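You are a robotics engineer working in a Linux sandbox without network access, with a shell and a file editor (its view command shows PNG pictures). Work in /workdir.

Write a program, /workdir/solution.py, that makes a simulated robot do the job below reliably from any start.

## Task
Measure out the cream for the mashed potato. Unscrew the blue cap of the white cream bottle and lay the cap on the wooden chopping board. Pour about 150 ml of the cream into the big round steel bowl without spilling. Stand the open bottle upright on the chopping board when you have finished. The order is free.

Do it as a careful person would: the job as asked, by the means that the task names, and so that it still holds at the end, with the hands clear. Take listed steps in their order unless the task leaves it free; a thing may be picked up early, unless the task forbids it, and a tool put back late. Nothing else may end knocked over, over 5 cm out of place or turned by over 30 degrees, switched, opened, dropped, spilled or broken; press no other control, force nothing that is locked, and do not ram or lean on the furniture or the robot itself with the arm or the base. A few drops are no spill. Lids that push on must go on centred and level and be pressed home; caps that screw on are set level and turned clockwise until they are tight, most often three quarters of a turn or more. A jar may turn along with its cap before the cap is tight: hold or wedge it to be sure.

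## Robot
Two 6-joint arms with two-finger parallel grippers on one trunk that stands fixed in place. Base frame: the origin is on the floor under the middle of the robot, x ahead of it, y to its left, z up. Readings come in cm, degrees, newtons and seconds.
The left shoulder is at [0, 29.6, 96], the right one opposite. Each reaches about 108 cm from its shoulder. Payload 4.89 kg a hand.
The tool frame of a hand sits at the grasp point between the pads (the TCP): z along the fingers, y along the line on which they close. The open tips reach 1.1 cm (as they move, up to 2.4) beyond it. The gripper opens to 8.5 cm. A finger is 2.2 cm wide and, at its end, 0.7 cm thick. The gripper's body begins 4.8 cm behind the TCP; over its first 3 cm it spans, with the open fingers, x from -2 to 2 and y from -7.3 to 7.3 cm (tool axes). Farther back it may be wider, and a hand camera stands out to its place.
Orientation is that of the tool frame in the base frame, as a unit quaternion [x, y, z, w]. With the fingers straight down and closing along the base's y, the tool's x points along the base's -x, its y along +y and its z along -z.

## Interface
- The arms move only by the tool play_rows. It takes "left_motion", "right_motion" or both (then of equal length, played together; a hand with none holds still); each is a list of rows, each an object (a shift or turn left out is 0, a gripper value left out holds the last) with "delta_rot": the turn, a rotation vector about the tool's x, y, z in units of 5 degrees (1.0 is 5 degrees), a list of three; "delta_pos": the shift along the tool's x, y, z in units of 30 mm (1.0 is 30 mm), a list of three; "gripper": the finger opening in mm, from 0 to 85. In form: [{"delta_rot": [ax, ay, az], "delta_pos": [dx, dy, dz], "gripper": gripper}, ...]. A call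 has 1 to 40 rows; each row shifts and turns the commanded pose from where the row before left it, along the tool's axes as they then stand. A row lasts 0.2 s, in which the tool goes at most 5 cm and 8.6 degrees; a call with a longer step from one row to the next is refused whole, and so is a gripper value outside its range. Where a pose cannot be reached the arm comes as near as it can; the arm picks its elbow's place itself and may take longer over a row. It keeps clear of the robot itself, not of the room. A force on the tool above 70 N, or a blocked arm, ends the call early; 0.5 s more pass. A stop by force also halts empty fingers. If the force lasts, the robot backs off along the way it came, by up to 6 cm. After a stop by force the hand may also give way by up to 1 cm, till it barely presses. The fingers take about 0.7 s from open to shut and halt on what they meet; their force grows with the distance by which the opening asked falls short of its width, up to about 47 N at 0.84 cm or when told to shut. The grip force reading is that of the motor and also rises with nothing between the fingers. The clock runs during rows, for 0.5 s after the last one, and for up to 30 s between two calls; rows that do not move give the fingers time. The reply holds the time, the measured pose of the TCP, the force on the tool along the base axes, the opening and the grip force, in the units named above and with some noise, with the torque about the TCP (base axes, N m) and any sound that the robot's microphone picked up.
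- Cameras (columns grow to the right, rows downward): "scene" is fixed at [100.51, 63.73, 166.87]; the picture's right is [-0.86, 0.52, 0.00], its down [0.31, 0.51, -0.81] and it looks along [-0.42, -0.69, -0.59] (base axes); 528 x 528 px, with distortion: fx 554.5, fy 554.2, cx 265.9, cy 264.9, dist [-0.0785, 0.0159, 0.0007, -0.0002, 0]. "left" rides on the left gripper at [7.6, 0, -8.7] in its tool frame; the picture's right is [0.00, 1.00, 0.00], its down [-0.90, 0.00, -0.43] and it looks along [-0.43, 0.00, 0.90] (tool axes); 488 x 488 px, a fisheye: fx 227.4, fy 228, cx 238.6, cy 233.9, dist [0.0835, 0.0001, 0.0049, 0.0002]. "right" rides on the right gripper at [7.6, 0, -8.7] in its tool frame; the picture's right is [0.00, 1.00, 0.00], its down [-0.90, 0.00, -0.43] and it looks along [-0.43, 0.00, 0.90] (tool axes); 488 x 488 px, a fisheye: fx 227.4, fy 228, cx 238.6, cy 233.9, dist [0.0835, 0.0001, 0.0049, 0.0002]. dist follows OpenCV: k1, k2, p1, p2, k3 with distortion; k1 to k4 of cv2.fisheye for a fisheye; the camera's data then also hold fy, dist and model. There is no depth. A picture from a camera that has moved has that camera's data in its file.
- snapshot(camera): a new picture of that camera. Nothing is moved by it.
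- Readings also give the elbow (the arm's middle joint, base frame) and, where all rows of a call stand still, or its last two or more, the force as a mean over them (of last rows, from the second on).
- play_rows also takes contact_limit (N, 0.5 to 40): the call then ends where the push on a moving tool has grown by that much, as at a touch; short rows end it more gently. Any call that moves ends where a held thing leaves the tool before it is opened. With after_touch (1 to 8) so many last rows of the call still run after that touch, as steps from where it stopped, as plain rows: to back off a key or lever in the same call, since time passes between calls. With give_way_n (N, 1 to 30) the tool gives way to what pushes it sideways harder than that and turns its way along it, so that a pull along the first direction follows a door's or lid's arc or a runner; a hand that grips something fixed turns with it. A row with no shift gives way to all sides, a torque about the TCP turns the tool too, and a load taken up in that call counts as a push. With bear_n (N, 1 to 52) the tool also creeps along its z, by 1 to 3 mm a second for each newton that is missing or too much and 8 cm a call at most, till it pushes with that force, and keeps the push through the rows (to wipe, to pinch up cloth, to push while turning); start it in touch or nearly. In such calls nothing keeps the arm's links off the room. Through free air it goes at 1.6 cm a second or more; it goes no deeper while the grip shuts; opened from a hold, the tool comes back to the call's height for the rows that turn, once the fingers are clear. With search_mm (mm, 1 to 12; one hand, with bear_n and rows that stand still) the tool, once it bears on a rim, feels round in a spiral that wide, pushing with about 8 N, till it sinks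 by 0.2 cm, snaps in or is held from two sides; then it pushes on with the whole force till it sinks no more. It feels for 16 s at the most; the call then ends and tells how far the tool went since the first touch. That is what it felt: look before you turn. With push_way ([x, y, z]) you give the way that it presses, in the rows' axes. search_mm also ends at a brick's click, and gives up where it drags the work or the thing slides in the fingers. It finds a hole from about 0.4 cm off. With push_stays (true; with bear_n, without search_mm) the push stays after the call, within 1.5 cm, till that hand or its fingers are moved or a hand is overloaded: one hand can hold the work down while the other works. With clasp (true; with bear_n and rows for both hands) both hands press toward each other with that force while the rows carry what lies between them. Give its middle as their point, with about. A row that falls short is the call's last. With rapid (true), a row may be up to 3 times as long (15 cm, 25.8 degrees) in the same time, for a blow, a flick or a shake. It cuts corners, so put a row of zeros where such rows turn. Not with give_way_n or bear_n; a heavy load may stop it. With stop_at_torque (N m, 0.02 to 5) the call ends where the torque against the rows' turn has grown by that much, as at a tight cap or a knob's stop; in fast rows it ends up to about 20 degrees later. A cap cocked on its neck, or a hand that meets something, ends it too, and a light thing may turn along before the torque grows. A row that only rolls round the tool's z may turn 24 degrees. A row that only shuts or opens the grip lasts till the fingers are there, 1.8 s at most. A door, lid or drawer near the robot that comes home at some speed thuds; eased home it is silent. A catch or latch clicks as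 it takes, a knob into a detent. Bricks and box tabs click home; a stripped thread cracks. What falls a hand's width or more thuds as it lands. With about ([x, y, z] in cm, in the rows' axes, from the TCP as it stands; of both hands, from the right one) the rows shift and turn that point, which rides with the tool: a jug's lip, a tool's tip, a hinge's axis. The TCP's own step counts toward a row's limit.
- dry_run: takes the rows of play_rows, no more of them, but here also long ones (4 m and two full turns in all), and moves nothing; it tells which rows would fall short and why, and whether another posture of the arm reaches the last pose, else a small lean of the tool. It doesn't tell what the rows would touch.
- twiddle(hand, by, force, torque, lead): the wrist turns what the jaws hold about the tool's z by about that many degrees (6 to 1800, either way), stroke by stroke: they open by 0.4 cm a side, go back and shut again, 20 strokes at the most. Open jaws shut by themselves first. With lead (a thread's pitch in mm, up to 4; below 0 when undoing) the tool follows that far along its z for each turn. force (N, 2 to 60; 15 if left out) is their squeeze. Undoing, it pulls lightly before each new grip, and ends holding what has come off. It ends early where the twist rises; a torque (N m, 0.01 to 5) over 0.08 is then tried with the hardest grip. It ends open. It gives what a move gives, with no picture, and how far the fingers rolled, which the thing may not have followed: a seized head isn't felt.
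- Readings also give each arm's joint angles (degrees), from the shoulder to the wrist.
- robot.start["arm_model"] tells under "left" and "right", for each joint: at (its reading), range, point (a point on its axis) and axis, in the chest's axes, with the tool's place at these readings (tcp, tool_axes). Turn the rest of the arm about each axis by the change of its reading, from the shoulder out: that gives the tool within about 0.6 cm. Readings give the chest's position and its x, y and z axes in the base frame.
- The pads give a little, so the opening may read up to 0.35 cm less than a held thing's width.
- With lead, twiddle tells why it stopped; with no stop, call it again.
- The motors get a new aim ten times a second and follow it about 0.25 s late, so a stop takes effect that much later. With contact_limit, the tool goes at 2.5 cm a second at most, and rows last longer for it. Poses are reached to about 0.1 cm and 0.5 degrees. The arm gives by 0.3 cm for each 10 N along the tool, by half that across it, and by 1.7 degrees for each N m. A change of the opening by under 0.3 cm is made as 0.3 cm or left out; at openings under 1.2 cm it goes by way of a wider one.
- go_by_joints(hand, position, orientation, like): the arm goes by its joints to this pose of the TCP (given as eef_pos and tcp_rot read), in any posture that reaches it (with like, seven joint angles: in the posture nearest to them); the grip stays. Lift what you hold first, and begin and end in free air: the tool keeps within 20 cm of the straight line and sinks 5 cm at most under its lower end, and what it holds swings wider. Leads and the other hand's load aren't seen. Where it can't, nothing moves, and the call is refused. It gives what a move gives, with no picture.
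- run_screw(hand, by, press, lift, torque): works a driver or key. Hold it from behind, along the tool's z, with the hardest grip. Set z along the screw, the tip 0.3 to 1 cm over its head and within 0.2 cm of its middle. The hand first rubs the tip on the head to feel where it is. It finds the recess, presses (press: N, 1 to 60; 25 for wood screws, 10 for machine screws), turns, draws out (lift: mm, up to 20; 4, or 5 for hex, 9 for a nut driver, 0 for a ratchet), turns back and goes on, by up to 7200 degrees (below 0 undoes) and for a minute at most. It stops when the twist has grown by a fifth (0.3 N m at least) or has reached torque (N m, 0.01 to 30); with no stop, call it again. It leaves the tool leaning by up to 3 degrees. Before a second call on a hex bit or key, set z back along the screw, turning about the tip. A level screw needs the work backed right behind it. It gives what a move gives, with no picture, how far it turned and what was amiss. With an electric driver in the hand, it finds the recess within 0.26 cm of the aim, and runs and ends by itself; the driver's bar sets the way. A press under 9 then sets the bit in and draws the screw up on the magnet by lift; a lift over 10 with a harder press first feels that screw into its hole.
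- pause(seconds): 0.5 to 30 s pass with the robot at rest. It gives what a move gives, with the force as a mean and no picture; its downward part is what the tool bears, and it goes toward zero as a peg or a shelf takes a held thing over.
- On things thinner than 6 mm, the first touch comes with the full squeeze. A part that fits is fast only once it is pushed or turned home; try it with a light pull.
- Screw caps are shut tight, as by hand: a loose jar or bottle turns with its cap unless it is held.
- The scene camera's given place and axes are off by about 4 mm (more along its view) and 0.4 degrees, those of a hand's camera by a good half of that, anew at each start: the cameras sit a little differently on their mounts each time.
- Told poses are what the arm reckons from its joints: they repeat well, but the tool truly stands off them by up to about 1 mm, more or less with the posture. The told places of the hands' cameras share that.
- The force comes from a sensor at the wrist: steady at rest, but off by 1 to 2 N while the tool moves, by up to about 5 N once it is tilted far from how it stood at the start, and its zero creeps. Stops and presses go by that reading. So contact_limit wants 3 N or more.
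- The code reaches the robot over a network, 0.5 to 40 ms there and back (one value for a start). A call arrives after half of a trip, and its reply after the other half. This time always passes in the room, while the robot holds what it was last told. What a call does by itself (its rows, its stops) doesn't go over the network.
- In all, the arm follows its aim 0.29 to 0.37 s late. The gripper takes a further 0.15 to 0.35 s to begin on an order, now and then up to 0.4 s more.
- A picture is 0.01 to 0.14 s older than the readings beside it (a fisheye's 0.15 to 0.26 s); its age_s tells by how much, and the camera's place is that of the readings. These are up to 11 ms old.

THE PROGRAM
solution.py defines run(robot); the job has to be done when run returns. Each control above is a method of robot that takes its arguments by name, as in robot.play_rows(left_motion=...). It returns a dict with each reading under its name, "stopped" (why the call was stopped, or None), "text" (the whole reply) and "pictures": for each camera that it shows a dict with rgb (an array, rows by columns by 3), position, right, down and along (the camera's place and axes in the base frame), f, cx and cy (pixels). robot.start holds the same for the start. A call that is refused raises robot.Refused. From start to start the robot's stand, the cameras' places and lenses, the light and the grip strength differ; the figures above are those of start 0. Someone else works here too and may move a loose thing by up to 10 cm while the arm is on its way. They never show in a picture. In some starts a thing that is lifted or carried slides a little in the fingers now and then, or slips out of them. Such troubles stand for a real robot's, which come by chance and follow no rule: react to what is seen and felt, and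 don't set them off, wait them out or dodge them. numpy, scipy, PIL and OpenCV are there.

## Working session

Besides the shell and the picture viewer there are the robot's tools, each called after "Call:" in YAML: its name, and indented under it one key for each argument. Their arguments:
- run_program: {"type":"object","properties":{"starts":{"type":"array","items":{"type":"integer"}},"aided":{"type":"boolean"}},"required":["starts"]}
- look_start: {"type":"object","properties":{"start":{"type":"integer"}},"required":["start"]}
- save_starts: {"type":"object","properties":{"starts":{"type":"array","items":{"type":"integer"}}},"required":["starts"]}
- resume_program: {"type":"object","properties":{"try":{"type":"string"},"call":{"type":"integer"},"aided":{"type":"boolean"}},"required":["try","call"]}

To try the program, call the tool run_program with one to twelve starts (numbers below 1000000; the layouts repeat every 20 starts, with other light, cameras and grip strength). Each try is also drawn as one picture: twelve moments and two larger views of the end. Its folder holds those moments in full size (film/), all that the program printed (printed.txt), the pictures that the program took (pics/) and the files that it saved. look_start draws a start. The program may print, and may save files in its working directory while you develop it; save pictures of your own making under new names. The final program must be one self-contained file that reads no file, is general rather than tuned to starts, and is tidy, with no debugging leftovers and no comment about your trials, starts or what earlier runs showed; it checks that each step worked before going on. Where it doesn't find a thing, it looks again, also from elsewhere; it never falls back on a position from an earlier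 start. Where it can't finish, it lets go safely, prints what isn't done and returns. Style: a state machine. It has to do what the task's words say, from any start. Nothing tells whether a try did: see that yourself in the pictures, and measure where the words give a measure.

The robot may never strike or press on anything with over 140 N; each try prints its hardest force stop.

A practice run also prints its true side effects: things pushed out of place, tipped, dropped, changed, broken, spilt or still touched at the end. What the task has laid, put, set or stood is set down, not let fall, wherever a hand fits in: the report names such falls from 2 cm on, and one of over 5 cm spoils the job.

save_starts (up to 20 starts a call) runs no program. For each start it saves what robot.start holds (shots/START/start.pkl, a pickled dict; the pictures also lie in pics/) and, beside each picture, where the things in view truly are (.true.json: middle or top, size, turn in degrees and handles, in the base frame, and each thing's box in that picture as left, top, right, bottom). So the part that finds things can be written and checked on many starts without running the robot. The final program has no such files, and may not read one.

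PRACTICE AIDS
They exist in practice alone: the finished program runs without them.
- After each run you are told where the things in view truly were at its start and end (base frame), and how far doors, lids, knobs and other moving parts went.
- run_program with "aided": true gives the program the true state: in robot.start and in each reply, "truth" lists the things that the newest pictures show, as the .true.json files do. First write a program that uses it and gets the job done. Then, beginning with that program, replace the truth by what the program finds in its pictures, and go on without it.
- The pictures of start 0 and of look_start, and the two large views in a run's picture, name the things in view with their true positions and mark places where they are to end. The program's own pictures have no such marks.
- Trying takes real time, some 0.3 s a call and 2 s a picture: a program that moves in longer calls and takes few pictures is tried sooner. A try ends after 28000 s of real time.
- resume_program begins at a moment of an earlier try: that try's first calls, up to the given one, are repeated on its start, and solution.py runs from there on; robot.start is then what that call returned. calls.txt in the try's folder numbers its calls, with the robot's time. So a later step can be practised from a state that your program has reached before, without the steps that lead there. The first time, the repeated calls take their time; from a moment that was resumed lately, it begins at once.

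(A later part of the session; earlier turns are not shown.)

Call:
run_program:
  starts: [39,1,2,3,4,7,5,8,9,14]
  aided: true

```text
start 39: the program ran to its end; ended at 166 s after 152 calls; force stops 0; side effects: none; picture: runs/013_start39/film.png
truly, at the start (base frame, cm): cream bottle middle [65.8, -3.5, 98.7], turned 65.0 degrees; steel mixing bowl middle [68.0, 27.0, 95.9], turned 90.0 degrees; chopping board top [68.0, -29.8, 93.2], turned 90.0 degrees; cream cap middle [65.8, -3.5, 107.0], turned 65.0 degrees
truly, at the end (base frame, cm): cream bottle middle [66.4, -26.1, 102.0], turned 54.0 degrees; steel mixing bowl middle [68.0, 27.0, 95.9], turned 90.0 degrees; chopping board top [68.0, -29.8, 93.2], turned 90.0 degrees; salt mill head middle [73.5, -2.0, 102.2], turned to 0.0 degrees (shut 0.0, open 360.0); cream cap middle [66.6, -38.2, 94.0], turned -53.0 degrees; salt mill middle [73.5, -2.0, 94.9], turned 90.0 degrees; pepper mill head middle [80.8, -2.8, 102.2], turned to 0.0 degrees (shut 0.0, open 360.0); end-grain chopping board middle [68.0, -29.8, 91.6], turned 88.0 degrees; pepper mill middle [80.8, -2.8, 94.9], turned 90.0 degrees
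truly, parts that move: salt mill head turns from 0 (shut) to 360 (open) degrees: 0 at the start, 0 to 0 on the way, 0 at the end; pepper mill head turns from 0 (shut) to 360 (open) degrees: 0 at the start, 0 to 0 on the way, 0 at the end
CASE 0
The right hand's load has slipped.
All done. The bowl holds about 167 ml.
survey take_b unscre lay_ca lift_b aim pour measur stand_ check_ check_ | t 165.7 target 150.0 tilt 86.4 weights []

start 1: the program ran to its end; ended at 146 s after 125 calls; force stops 0; side effects: none; picture: runs/013_start1/film.png
truly, at the start (base frame, cm): cream bottle middle [60.8, -3.5, 98.7], turned 65.0 degrees; steel mixing bowl middle [63.0, 27.0, 95.9], turned 90.0 degrees; chopping board top [63.0, -29.8, 93.2], turned 90.0 degrees; cream cap middle [60.8, -3.5, 107.0], turned 65.0 degrees; salt mill head middle [68.5, -2.0, 102.2], turned to 0.0 degrees (shut 0.0, open 360.0); salt mill middle [68.5, -2.0, 94.9], turned 90.0 degrees; end-grain chopping board middle [63.0, -29.8, 91.6], turned 87.0 degrees; pepper mill head middle [75.8, -2.8, 102.2], turned to 0.0 degrees (shut 0.0, open 360.0)
truly, at the end (base frame, cm): cream bottle middle [60.6, -24.9, 102.0], turned 52.0 degrees; steel mixing bowl middle [63.0, 27.0, 95.9], turned 90.0 degrees; chopping board top [63.0, -29.8, 93.2], turned 90.0 degrees; salt mill head middle [68.5, -2.0, 102.2], turned to 0.0 degrees (shut 0.0, open 360.0); salt mill middle [68.5, -2.0, 94.9], turned 90.0 degrees; pepper mill head middle [75.8, -2.8, 102.2], turned to 0.0 degrees (shut 0.0, open 360.0); cream cap middle [62.0, -37.1, 94.0], turned -47.0 degrees; end-grain chopping board middle [63.0, -29.8, 91.6], turned 88.0 degrees; pepper mill middle [75.8, -2.8,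 94.9], turned 90.0 degrees; butter block middle [65.0, -58.2, 93.2]
truly, parts that move: salt mill head turns from 0 (shut) to 360 (open) degrees: 0 at the start, 0 to 0 on the way, 0 at the end; pepper mill head turns from 0 (shut) to 360 (open) degrees: 0 at the start, 0 to 0 on the way, 0 at the end
CASE 1
The left hand's load has slipped.
All done. The bowl holds about 150 ml.
survey take_b unscre lay_ca recove take_b lift_b stand_ check_ check_ | t 145.5 target 150.0 tilt 50.0 weights []

start 2: the program ran to its end; ended at 149 s after 130 calls; force stops 0; side effects: none; picture: runs/013_start2/film.png
truly, at the start (base frame, cm): cream bottle middle [70.8, -3.5, 98.7], turned 65.0 degrees; steel mixing bowl middle [73.0, 27.0, 95.9], turned 90.0 degrees; chopping board top [73.0, -29.8, 93.2], turned 90.0 degrees; cream cap middle [70.8, -3.5, 107.0], turned 65.0 degrees; salt mill head middle [78.5, -2.0, 102.2], turned to 0.0 degrees (shut 0.0, open 360.0)
truly, at the end (base frame, cm): cream bottle middle [68.4, -19.7, 102.0], turned 57.0 degrees; steel mixing bowl middle [73.0, 27.0, 95.9], turned 90.0 degrees; chopping board top [73.0, -29.8, 93.2], turned 90.0 degrees; salt mill head middle [78.5, -2.0, 102.2], turned to 0.0 degrees (shut 0.0, open 360.0); cream cap middle [72.4, -37.1, 94.0], turned -47.0 degrees; end-grain chopping board middle [73.0, -29.8, 91.6], turned 88.0 degrees; salt mill middle [78.5, -2.0, 94.9], turned 90.0 degrees; pepper mill head middle [85.8, -2.8, 102.2], turned to 0.0 degrees (shut 0.0, open 360.0)
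truly, parts that move: salt mill head turns from 0 (shut) to 360 (open) degrees: 0 at the start, 0 to 0 on the way, 0 at the end; pepper mill head turns from 0 (shut) to 360 (open) degrees: 0 at the start, 0 to 0 on the way, 0 at the end
CASE 2
The left hand's load has slipped.
All done. The bowl holds about 150 ml.
survey take_b unscre lay_ca recove take_b lift_b stand_ check_ check_ | t 149.2 target 150.0 tilt 50.0 weights []

start 3: the program ran to its end; ended at 166 s after 132 calls; force stops 0; side effects: none; picture: runs/013_start3/film.png
truly, at the start (base frame, cm): cream bottle middle [65.8, -3.5, 98.7], turned 65.0 degrees; steel mixing bowl middle [68.0, 27.0, 95.9], turned 90.0 degrees; chopping board top [68.0, -29.8, 93.2], turned 90.0 degrees; cream cap middle [65.8, -3.5, 107.0], turned 65.0 degrees
truly, at the end (base frame, cm): cream bottle middle [66.1, -24.9, 102.0], turned 54.0 degrees; steel mixing bowl middle [68.0, 27.0, 95.9], turned 90.0 degrees; chopping board top [68.0, -29.8, 93.2], turned 90.0 degrees; salt mill head middle [73.5, -2.0, 102.2], turned to 0.0 degrees (shut 0.0, open 360.0); cream cap middle [67.6, -36.8, 94.0], turned -45.0 degrees; salt mill middle [73.5, -2.0, 94.9], turned 90.0 degrees; end-grain chopping board middle [68.0, -29.8, 91.6], turned 88.0 degrees; pepper mill head middle [80.8, -2.8, 102.2], turned to 0.0 degrees (shut 0.0, open 360.0); pepper mill middle [80.8, -2.8, 94.9], turned 90.0 degrees
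truly, parts that move: salt mill head turns from 0 (shut) to 360 (open) degrees: 0 at the start, 0 to 0 on the way, 0 at the end; pepper mill head turns from 0 (shut) to 360 (open) degrees: 0 at the start, 0 to 0 on the way, 0 at the end
CASE 3
The left hand's load has slipped.
All done. The bowl holds about 150 ml.
survey take_b unscre lay_ca recove take_b lift_b stand_ check_ check_ | t 166.3 target 150.0 tilt 50.0 weights []

start 4: the program ran to its end; ended at 176 s after 150 calls; force stops 0; side effects: none; picture: runs/013_start4/film.png
truly, at the start (base frame, cm): cream bottle middle [65.8, -8.5, 98.7], turned 65.0 degrees; steel mixing bowl middle [68.0, 22.0, 95.9], turned 90.0 degrees; chopping board top [68.0, -34.8, 93.2], turned 90.0 degrees; cream cap middle [65.8, -8.5, 107.0], turned 65.0 degrees
truly, at the end (base frame, cm): cream bottle middle [65.4, -30.1, 102.0], turned 51.0 degrees; steel mixing bowl middle [68.0, 22.0, 95.9], turned 90.0 degrees; chopping board top [68.0, -34.8, 93.2], turned 90.0 degrees; salt mill head middle [73.5, -7.0, 102.2], turned to 0.0 degrees (shut 0.0, open 360.0); cream cap middle [67.3, -41.9, 94.0], turned -49.0 degrees; salt mill middle [73.5, -7.0, 94.9], turned 90.0 degrees; end-grain chopping board middle [68.0, -34.8, 91.6], turned 88.0 degrees; pepper mill head middle [80.8, -7.8, 102.2], turned to 0.0 degrees (shut 0.0, open 360.0); pepper mill middle [80.8, -7.8, 94.9], turned 90.0 degrees
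truly, parts that move: salt mill head turns from 0 (shut) to 360 (open) degrees: 0 at the start, 0 to 0 on the way, 0 at the end; pepper mill head turns from 0 (shut) to 360 (open) degrees: 0 at the start, 0 to 0 on the way, 0 at the end
CASE 4
The left hand's load has slipped.
All done. The bowl holds about 150 ml.
survey take_b unscre lay_ca recove take_b take_b lift_b stand_ check_ check_ | t 175.7 target 150.0 tilt 50.0 weights []

start 7: the program ran to its end; ended at 171 s after 159 calls; force stops 5, the hardest at 97 N; side effects: cream tipped; spilled 157 ml or g; cream was dropped, not set down; something was spilt; cream bottle was let fall 14 cm into its place; picture: runs/013_start7/film.png
truly, at the start (base frame, cm): cream bottle middle [65.8, -3.5, 98.7], turned 65.0 degrees; steel mixing bowl middle [68.0, 27.0, 95.9], turned 90.0 degrees; chopping board top [68.0, -29.8, 93.2], turned 90.0 degrees; cream cap middle [65.8, -3.5, 107.0], turned 65.0 degrees
truly, at the end (base frame, cm): cream bottle middle [76.9, -2.5, 107.9], turned 84.0 degrees; steel mixing bowl middle [68.0, 27.0, 95.9], turned 90.0 degrees; chopping board top [68.0, -29.8, 93.2], turned 90.0 degrees; salt mill head middle [73.5, -2.0, 102.2], turned to -0.0 degrees (shut 0.0, open 360.0); salt mill middle [73.5, -2.0, 94.9], turned 90.0 degrees; pepper mill head middle [80.8, -2.7, 102.2], turned to -0.0 degrees (shut 0.0, open 360.0); pepper mill middle [80.8, -2.7, 94.9], turned 90.0 degrees; cream cap middle [66.8, -37.8, 94.0], turned -47.0 degrees; end-grain chopping board middle [68.0, -29.8, 91.6], turned 87.0 degrees
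truly, parts that move: salt mill head turns from 0 (shut) to 360 (open) degrees: 0 at the start, 0 to 0 on the way, -0 at the end; pepper mill head turns from 0 (shut) to 360 (open) degrees: 0 at the start, 0 to 0 on the way, -0 at the end
CASE 7
The left hand's load has slipped.
The left hand's load has slipped.
The left hand's load has slipped.
The left hand's load has slipped.
The left hand's load has slipped.
The left hand's load has slipped.
Giving up: the bottle is not to be seen
Not done: pour about 150 ml; stand the open bottle on the board. The bowl holds about 67 ml.
survey take_b unscre lay_ca lift_b aim pour recove recove recove recove recove recove take_b | t 170.6 target 150.0 tilt 81.8 weights []

start 5: the program ran to its end; ended at 167 s after 146 calls; force stops 0; side effects: none; picture: runs/013_start5/film.png
truly, at the start (base frame, cm): cream bottle middle [60.8, -3.5, 98.7], turned 65.0 degrees; steel mixing bowl middle [63.0, 27.0, 95.9], turned 90.0 degrees; chopping board top [63.0, -29.8, 93.2], turned 90.0 degrees; cream cap middle [60.8, -3.5, 107.0], turned 65.0 degrees; salt mill head middle [68.5, -2.0, 102.2], turned to 0.0 degrees (shut 0.0, open 360.0); salt mill middle [68.5, -2.0, 94.9], turned 90.0 degrees
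truly, at the end (base frame, cm): cream bottle middle [62.0, -25.1, 102.0], turned 52.0 degrees; steel mixing bowl middle [63.0, 27.0, 95.9], turned 90.0 degrees; chopping board top [63.0, -29.8, 93.2], turned 90.0 degrees; salt mill head middle [68.5, -2.0, 102.2], turned to 0.0 degrees (shut 0.0, open 360.0); salt mill middle [68.5, -2.0, 94.9], turned 90.0 degrees; pepper mill head middle [75.8, -2.8, 102.2], turned to 0.0 degrees (shut 0.0, open 360.0); cream cap middle [63.2, -36.9, 94.0], turned -48.0 degrees; end-grain chopping board middle [63.0, -29.8, 91.6], turned 88.0 degrees; pepper mill middle [75.8, -2.8, 94.9], turned 90.0 degrees; butter block middle [65.0, -58.2, 93.2]
truly, parts that move: salt mill head turns from 0 (shut) to 360 (open) degrees: 0 at the start, 0 to 0 on the way, 0 at the end; pepper mill head turns from 0 (shut) to 360 (open) degrees: 0 at the start, 0 to 0 on the way, 0 at the end
CASE 5
All done. The bowl holds about 144 ml.
survey take_b unscre lay_ca lift_b aim pour measur stand_ check_ check_ | t 167.3 target 150.0 tilt 78.3 weights []

start 8: the program ran to its end; ended at 171 s after 152 calls; force stops 0; side effects: none; picture: runs/013_start8/film.png
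truly, at the start (base frame, cm): cream bottle middle [65.8, -8.5, 98.7], turned 65.0 degrees; steel mixing bowl middle [68.0, 22.0, 95.9], turned 90.0 degrees; chopping board top [68.0, -34.8, 93.2], turned 90.0 degrees; cream cap middle [65.8, -8.5, 107.0], turned 65.0 degrees; end-grain chopping board middle [68.0, -34.8, 91.6], turned 87.0 degrees; salt mill head middle [73.5, -7.0, 102.2], turned to 0.0 degrees (shut 0.0, open 360.0); salt mill middle [73.5, -7.0, 94.9], turned 90.0 degrees
truly, at the end (base frame, cm): cream bottle middle [65.6, -30.7, 102.0], turned 51.0 degrees; steel mixing bowl middle [68.0, 22.0, 95.9], turned 90.0 degrees; chopping board top [68.0, -34.8, 93.2], turned 90.0 degrees; salt mill head middle [73.5, -7.0, 102.2], turned to 0.0 degrees (shut 0.0, open 360.0); cream cap middle [67.3, -43.0, 94.0], turned -48.0 degrees; salt mill middle [73.5, -7.0, 94.9], turned 90.0 degrees; end-grain chopping board middle [68.0, -34.8, 91.6], turned 88.0 degrees; pepper mill head middle [80.8, -7.8, 102.2], turned to 0.0 degrees (shut 0.0, open 360.0); pepper mill middle [80.8, -7.8, 94.9], turned 90.0 degrees
truly, parts that move: salt mill head turns from 0 (shut) to 360 (open) degrees: 0 at the start, 0 to 0 on the way, 0 at the end; pepper mill head turns from 0 (shut) to 360 (open) degrees: 0 at the start, 0 to 0 on the way, 0 at the end
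CASE 8
All done. The bowl holds about 163 ml.
survey take_b unscre lay_ca lift_b aim pour measur stand_ check_ check_ | t 171.3 target 150.0 tilt 83.3 weights []

start 9: the program ran to its end; ended at 170 s after 149 calls; force stops 0; side effects: none; picture: runs/013_start9/film.png
truly, at the start (base frame, cm): cream bottle middle [60.8, -3.5, 98.7], turned 65.0 degrees; steel mixing bowl middle [63.0, 27.0, 95.9], turned 90.0 degrees; chopping board top [63.0, -29.8, 93.2], turned 90.0 degrees; cream cap middle [60.8, -3.5, 107.0], turned 65.0 degrees; end-grain chopping board middle [63.0, -29.8, 91.6], turned 87.0 degrees; salt mill head middle [68.5, -2.0, 102.2], turned to 0.0 degrees (shut 0.0, open 360.0)
truly, at the end (base frame, cm): cream bottle middle [62.8, -23.7, 102.0], turned 54.0 degrees; steel mixing bowl middle [63.0, 27.0, 95.9], turned 90.0 degrees; chopping board top [63.0, -29.8, 93.2], turned 90.0 degrees; salt mill head middle [68.5, -2.0, 102.2], turned to 0.0 degrees (shut 0.0, open 360.0); salt mill middle [68.5, -2.0, 94.9], turned 90.0 degrees; pepper mill head middle [75.8, -2.8, 102.2], turned to 0.0 degrees (shut 0.0, open 360.0); cream cap middle [62.6, -35.2, 94.0], turned -23.0 degrees; end-grain chopping board middle [63.0, -29.8, 91.6], turned 88.0 degrees; pepper mill middle [75.8, -2.8, 94.9], turned 90.0 degrees; butter block middle [65.0, -58.2, 93.2]
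truly, parts that move: salt mill head turns from 0 (shut) to 360 (open) degrees: 0 at the start, 0 to 0 on the way, 0 at the end; pepper mill head turns from 0 (shut) to 360 (open) degrees: 0 at the start, 0 to 0 on the way, 0 at the end
CASE 9
The right hand's load has slipped.
All done. The bowl holds about 151 ml.
survey take_b unscre lay_ca lift_b aim pour measur stand_ check_ check_ | t 170.2 target 150.0 tilt 84.3 weights []

start 14: the program ran to its end; ended at 107 s after 85 calls; force stops 1, the hardest at 70 N; side effects: none; picture: runs/013_start14/film.png
truly, at the start (base frame, cm): cream bottle middle [70.8, -3.5, 98.7], turned 65.0 degrees; steel mixing bowl middle [73.0, 27.0, 95.9], turned 90.0 degrees; chopping board top [73.0, -29.8, 93.2], turned 90.0 degrees; cream cap middle [70.8, -3.5, 107.0], turned 65.0 degrees; salt mill head middle [78.5, -2.0, 102.2], turned to 0.0 degrees (shut 0.0, open 360.0)
truly, at the end (base frame, cm): cream bottle middle [71.5, -3.6, 98.7], turned 69.0 degrees; steel mixing bowl middle [73.0, 27.0, 95.9], turned 90.0 degrees; chopping board top [73.6, -29.7, 93.2], turned 89.0 degrees; salt mill head middle [78.5, -2.0, 102.2], turned to 0.0 degrees (shut 0.0, open 360.0); salt mill middle [78.5, -2.0, 94.9], turned 90.0 degrees; pepper mill head middle [85.8, -2.8, 102.2], turned to 0.0 degrees (shut 0.0, open 360.0); pepper mill middle [85.8, -2.8, 94.9], turned 90.0 degrees; end-grain chopping board middle [73.6, -29.7, 91.6], turned 86.0 degrees; cream cap middle [73.4, -37.3, 94.0], turned -46.0 degrees
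truly, parts that move: salt mill head turns from 0 (shut) to 360 (open) degrees: 0 at the start, 0 to 0 on the way, 0 at the end; pepper mill head turns from 0 (shut) to 360 (open) degrees: 0 at the start, 0 to 0 on the way, 0 at the end
CASE 0
Giving up: the left hand did not arrive: stopped in row 4 (left hand): the force on the tool passed its limit at 70 N (the readings are from after the stop); the commanded pose is now the measured one
Not done: pour about 150 ml; stand the open bottle on the board. The bowl holds about 0 ml.
survey take_b unscre lay_ca lift_b take_b | t 107.0 target 150.0 tilt 50.0 weights []
```

```bash
cd /workdir; grep -A70 "STATE lift_bottle" runs/013_start14/trace.txt | grep -v "snapshot\|pause\|find_bowl" | cut -c1-190; echo ======; grep -A22 -m1 "STATE recover" runs/013_start7/trace.txt | grep -v "snapshot\|pause"| cut -c1-230; echo =====;  for s in 39 9; do grep -A4 "STATE lay_cap" runs/013_start$s/trace.txt | cut -c1-160; done
```

```text
STATE lift_bottle 59 80.5 12:05:38
  60 81.4 play_rows right [57.98, -33.95, 129.94] w 8.53 0.1 F [0.1, 0.3, -0.3] 
    > cap_share 0.0 (0.00s)
  62 82.5 play_rows left [70.99, -3.36, 99.99] w 6.8 52.6 F [-1.7, -1.7, -0.6] 
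      TRUE cream bottle [71.  -3.3 98.7] -> [ 71.   -3.3 101.1] tilt 0
    > fit_bottle (array([70.59, -3.28, 92.42]), 0.820588192232279) (0.05s)
  65 86.4 play_rows left [68.09, -2.65, 114.14] w 6.84 54.6 F [-1.5, -1.5, -0.4] 
      TRUE cream bottle [ 71.   -3.3 101.2] -> [ 68.7  -2.7 111.3] tilt 0
    > fit_bottle (array([ 68.16,  -2.68, 102.65]), 0.8481405038708494) (0.05s)
  68 89.5 play_rows left [70.88, -3.46, 104.55] w 6.84 55.0 F [-1.3, -1.4, -0.3] 
      TRUE cream bottle [ 68.7  -2.7 111.3] -> [ 71.5  -3.6 101.7] tilt 0
  69 92.2 play_rows left [70.92, -3.47, 101.51] w 6.84 54.9 F [-1.2, -1.9, 0.7] stopped in row 10 (left hand): the force on the tool changed by as much as was asked; the commanded pose now l
      TRUE cream bottle [ 71.5  -3.6 101.7] -> [71.5 -3.6 98.7] tilt 0
  71 94.5 play_rows left [70.88, -3.47, 101.52] w 8.53 0.0 F [-1.5, -1.8, 4.1] 
  72 96.6 play_rows left [58.31, -0.15, 101.89] w 8.53 0.0 F [-1.4, -1.7, 3.9] 
STATE take_bottle 72 96.6 12:06:38
    > find_mills [] (0.02s)
    > find_mills [array([ 78.77,  -1.49, 104.71]), array([ 71.57,   1.71, 104.71])] (0.02s)
  75 99.1 play_rows left [59.18, -8.96, 97.59] w 8.53 0.1 F [-4.3, -2.9, 1.2] 
    > fit_bottle (array([70.72, -4.17, 89.86]), 0.8446792250543361) (0.07s)
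  79 101.5 play_rows left [64.33, -7.12, 97.39] w 8.53 0.1 F [-4.6, -2.8, 0.6] 
    > fit_bottle (array([71.07, -3.99, 89.79]), 0.8805837801315818) (0.07s)
  83 103.8 play_rows left [66.06, -6.3, 97.32] w 8.53 0.0 F [-4.0, -3.0, 1.4] stopped in row 4 (left hand): the force on the tool passed its limit at 70 N (the readings are from after the st
      TRUE chopping board [ 73.  -29.8  93.2] -> [ 73.6 -29.7  93.2] tilt None
      TRUE end-grain chopping board [ 73.  -29.8  91.6] -> [ 73.6 -29.7  91.6] tilt 0
      TRUE cream cap [ 73.  -37.4  94. ] -> [ 73.4 -37.3  94. ] tilt 0
  84 104.6 play_rows right [57.95, -33.93, 130.01] w 8.53 0.1 F [-0.5, -0.1, -0.6] 
  85 107.0 play_rows left [59.34, -9.34, 112.14] w 8.53 0.0 F [-4.5, -2.8, 0.7] 
END 0.0 []
======
STATE recover_bottle 107 116.8 12:13:00
  108 121.7 play_rows left [68.93, 31.89, 122.47] w 6.81 55.2 F [-2.5, -5.0, -3.6] 
      TRUE cream bottle [ 70.6  38.9 111.7] -> [ 69.3  31.9 121.6] tilt 0
  109 122.7 play_rows left [68.93, 31.87, 124.12] w 6.81 55.2 F [-2.6, -5.6, -4.0] 
      TRUE cream bottle [ 69.3  31.9 121.6] -> [ 69.3  31.8 123.3] tilt 0
  110 125.2 play_rows left [67.75, 17.37, 123.85] w 6.81 56.0 F [-2.5, -3.3, -3.8] stopped in row 11 (right hand): the force on the tool passed its limit at 83 N (the readings are from after the stop) (hand on the other arm); the 
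      TRUE cream bottle [ 69.3  31.8 123.3] -> [ 68.1  17.3 122.7] tilt 0
STATE recover_bottle 111 126.2 12:15:00
  112 127.8 play_rows left [67.68, 12.94, 123.42] w 6.81 55.8 F [-2.1, -4.1, -4.2] stopped in row 6 (right hand): the force on the tool passed its limit at 97 N (the readings are from after the stop) (hand on the other arm); the c
      TRUE cream bottle [ 68.2  17.3 122.9] -> [ 68.   12.9 122.3] tilt 1
STATE recover_bottle 113 128.8 12:15:27
  114 129.6 play_rows left [67.59, 12.97, 123.92] w 6.81 55.6 F [-0.6, 0.4, -6.7] 
      TRUE cream bottle [ 68.   12.9 122.5] -> [ 68.   12.9 122.8] tilt 1
  115 131.2 play_rows left [67.48, 8.97, 123.29] w 6.81 56.2 F [-1.6, -4.9, -3.7] stopped in row 6 (right hand): the force on the tool passed its limit at 90 N (the readings are from after the stop) (hand on the other arm); the co
      TRUE cream bottle [ 68.   12.9 122.8] -> [ 67.8   8.9 122.1] tilt 2
      TRUE cream bottle [ 67.8   8.9 122.1] -> [ 67.8   9.  122.4] tilt 2
STATE recover_bottle 116 132.2 12:15:59
  117 133.0 play_rows left [67.47, 9.04, 123.99] w 6.81 55.3 F [-1.0, 0.7, -6.6] 
      TRUE cream bottle [ 67.8   9.  122.4] -> [ 67.8   9.  122.8] tilt 2
  118 134.4 play_rows left [67.34, 5.48, 123.37] w 6.81 56.5 F [-0.6, -2.3, -0.2] stopped in row 5 (right hand): the force on the tool passed its limit at 93 N (the readings are from after the stop) (hand on the other arm); the co
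=====
STATE lay_cap 50 63.3 12:06:10
  51 68.7 play_rows right [66.84, -37.65, 97.16] w 5.17 0.2 F [-0.5, 0.9, -0.1] stopped in row 23 (right hand): the held thing left the tool; the commanded pose
      TRUE cream cap [ 65.8  -3.6 110.9] -> [ 66.6 -38.2  94. ] tilt 0
  52 69.7 pause 0.5
  53 71.6 play_rows right [66.84, -37.64, 97.16] w 8.51 0.1 F [-0.6, 0.7, 0.2] 
STATE lay_cap 50 63.9 12:02:51
  51 69.1 play_rows right [62.06, -36.9, 96.88] w 4.68 1.6 F [-0.3, -1.1, -0.2] stopped in row 23 (right hand): the held thing left the tool; the commanded pose
      TRUE cream cap [ 60.9  -3.3 110.1] -> [ 62. -35.  94.] tilt 0
  52 70.2 pause 0.5
      TRUE cream cap [ 62. -35.  94.] -> [ 62.5 -35.1  94. ] tilt 0
```

View /workdir/runs/013_start7/film.png

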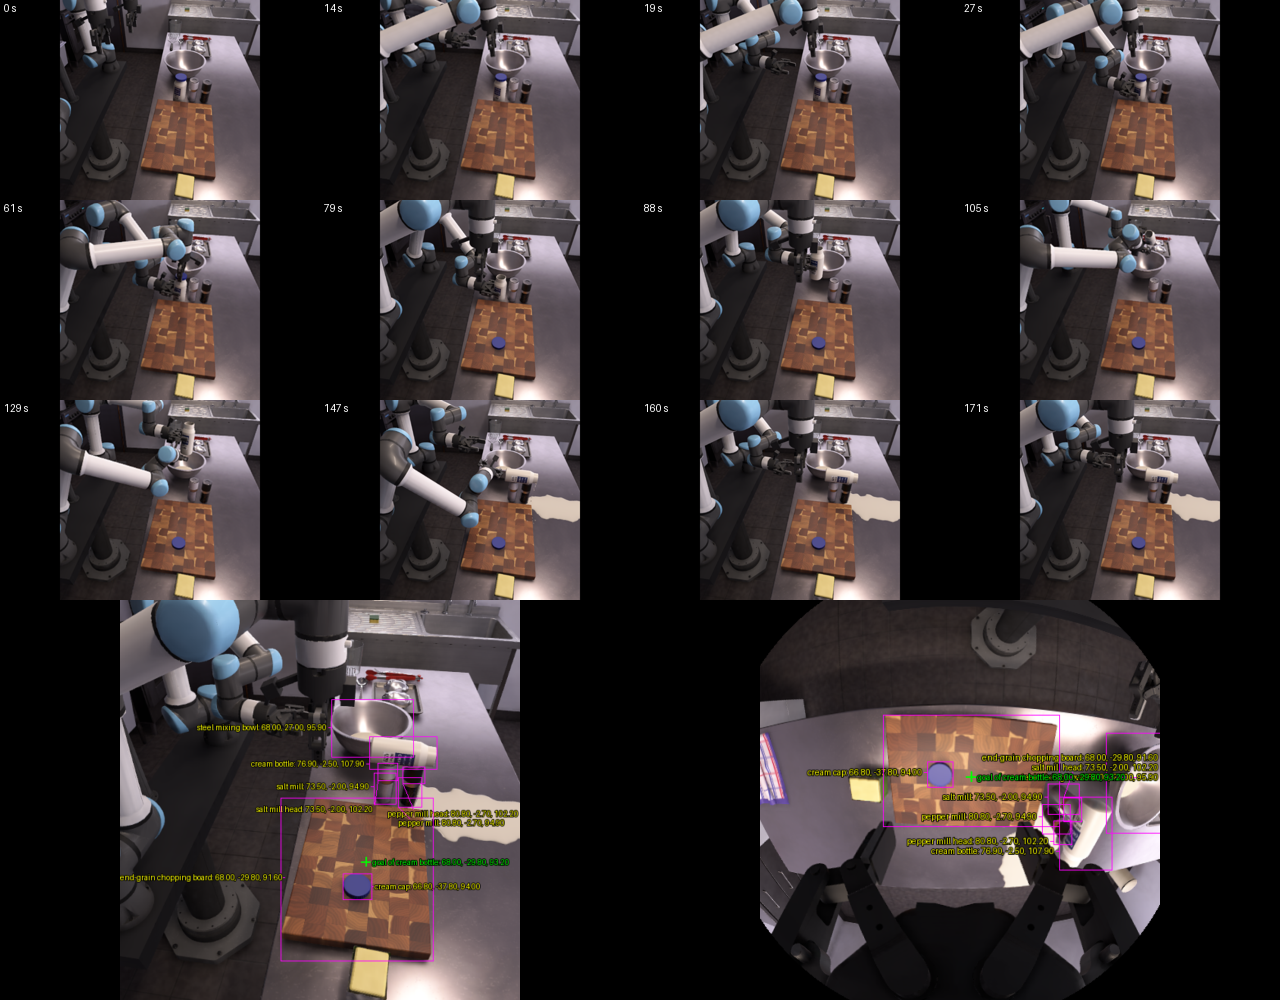

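```bash
cd /workdir && grep -A22 "STATE stand_bottle" runs/013_start2/trace.txt | grep -v "snapshot\|pause" | cut -c1-200; python - <<'EOF'
import re,glob,numpy as np
for f in sorted(glob.glob('runs/0*/trace.txt')):
    t=open(f).read()
    for l in re.findall(r'find_mills (.*)',t):
        for m in re.findall(r'array\(\[([^\]]*)\]',l):
            p=np.array([float(x) for x in m.split(',')])
            ok=any(np.hypot(p[0]-bx-dx,p[1]-by-dy)<1.6 for bx in (60.8,65.8,70.8) for by in (-3.5,-8.5) for dx,dy in ((7.7,1.5),(15,0.7)))
            if not ok: print(f[5:16],p)
EOF
```

```text
STATE stand_bottle 100 121.7 12:06:14
  101 122.6 play_rows right [58.03, -33.99, 129.97] w 8.51 0.0 F [1.0, -0.5, -0.8] 
    > fit_bottle (array([ 68.  ,  -2.83, 106.56]), 0.8286951655491702) (0.06s)
    > find_board (array([ 72.57, -29.92,  93.18]), array([0.05, 1.  , 0.  ]), 0.8773499131202698) (0.23s)
    > find_board (array([ 73.57, -30.42,  93.18]), array([0.05, 1.  , 0.  ]), 0.6409093737602234) (0.24s)
    > locate_cap [ 72.46 -37.43  94.63] (0.04s)
  106 126.1 play_rows right [50.0, -50.04, 126.03] w 8.51 0.0 F [0.8, -0.9, -1.8] 
  107 dry_run left hand would fall short: row 2, 3 (row 2: joint 3 at its end (1 is at the shoulder); short by 2.1 cm and 2.0 degrees; another posture of the arm reaches the last pose)
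  108 dry_run every row is in reach
  109 128.6 play_rows left [67.78, -19.48, 113.83] w 6.81 55.3 F [1.1, 1.4, -1.5] 
      TRUE cream bottle [ 68.   -2.8 115.2] -> [ 68.1 -19.5 115.1] tilt 0
    > fit_bottle (array([ 67.86, -19.48, 106.39]), 0.8810393714197878) (0.05s)
  112 131.8 play_rows left [68.06, -19.6, 103.53] w 6.81 55.3 F [0.2, 0.1, -2.5] 
      TRUE cream bottle [ 68.1 -19.5 115.1] -> [ 68.4 -19.6 104.8] tilt 0
  113 134.4 play_rows left [68.1, -19.63, 100.73] w 6.81 55.3 F [0.3, 0.9, -0.4] stopped in row 10 (left hand): the force on the tool changed by as much as was asked; the commanded pose now lies on th
      TRUE cream bottle [ 68.4 -19.6 104.8] -> [ 68.4 -19.7 102. ] tilt 0
006_start10 [ 81.41   2.07 104.5 ]
006_start2/ [ 86.59   2.85 104.53]
006_start7/ [ 78.79  -8.97 105.33]
006_start8/ [ 68.85 -35.63 104.72]
006_start9/ [ 65.16 -25.84 104.48]
008_start19 [ 63.5   -8.29 104.9 ]
008_start19 [ 74.1  -22.49 104.9 ]
009_start1/ [ 58.38  16.78 104.91]
009_start10 [ 81.4    2.05 104.48]
009_start2/ [ 86.59   2.83 104.52]
009_start2/ [ 86.78   2.81 104.52]
009_start2/ [ 65.6   17.63 104.52]
009_start2/ [ 86.6    2.63 104.52]
009_start7/ [ 78.79  -8.96 105.32]
009_start8/ [ 76.72 -11.58 104.83]
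010_start2/ [ 86.6    2.84 104.53]
010_start4/ [ 59.88 -20.15 104.64]
010_start4/ [ 61.08 -22.75 104.64]
010_start7/ [ 78.79  -8.96 105.32]
011_start2/ [ 86.6    2.83 104.53]
013_start14 [ 71.57   1.71 104.71]
013_start2/ [ 86.59   2.83 104.52]
013_start2/ [ 76.02 -21.37 104.53]
013_start2/ [ 86.62   2.83 104.53]
013_start3/ [ 77.02  -6.37 104.65]
013_start7/ [ 78.79  -8.96 105.32]
```

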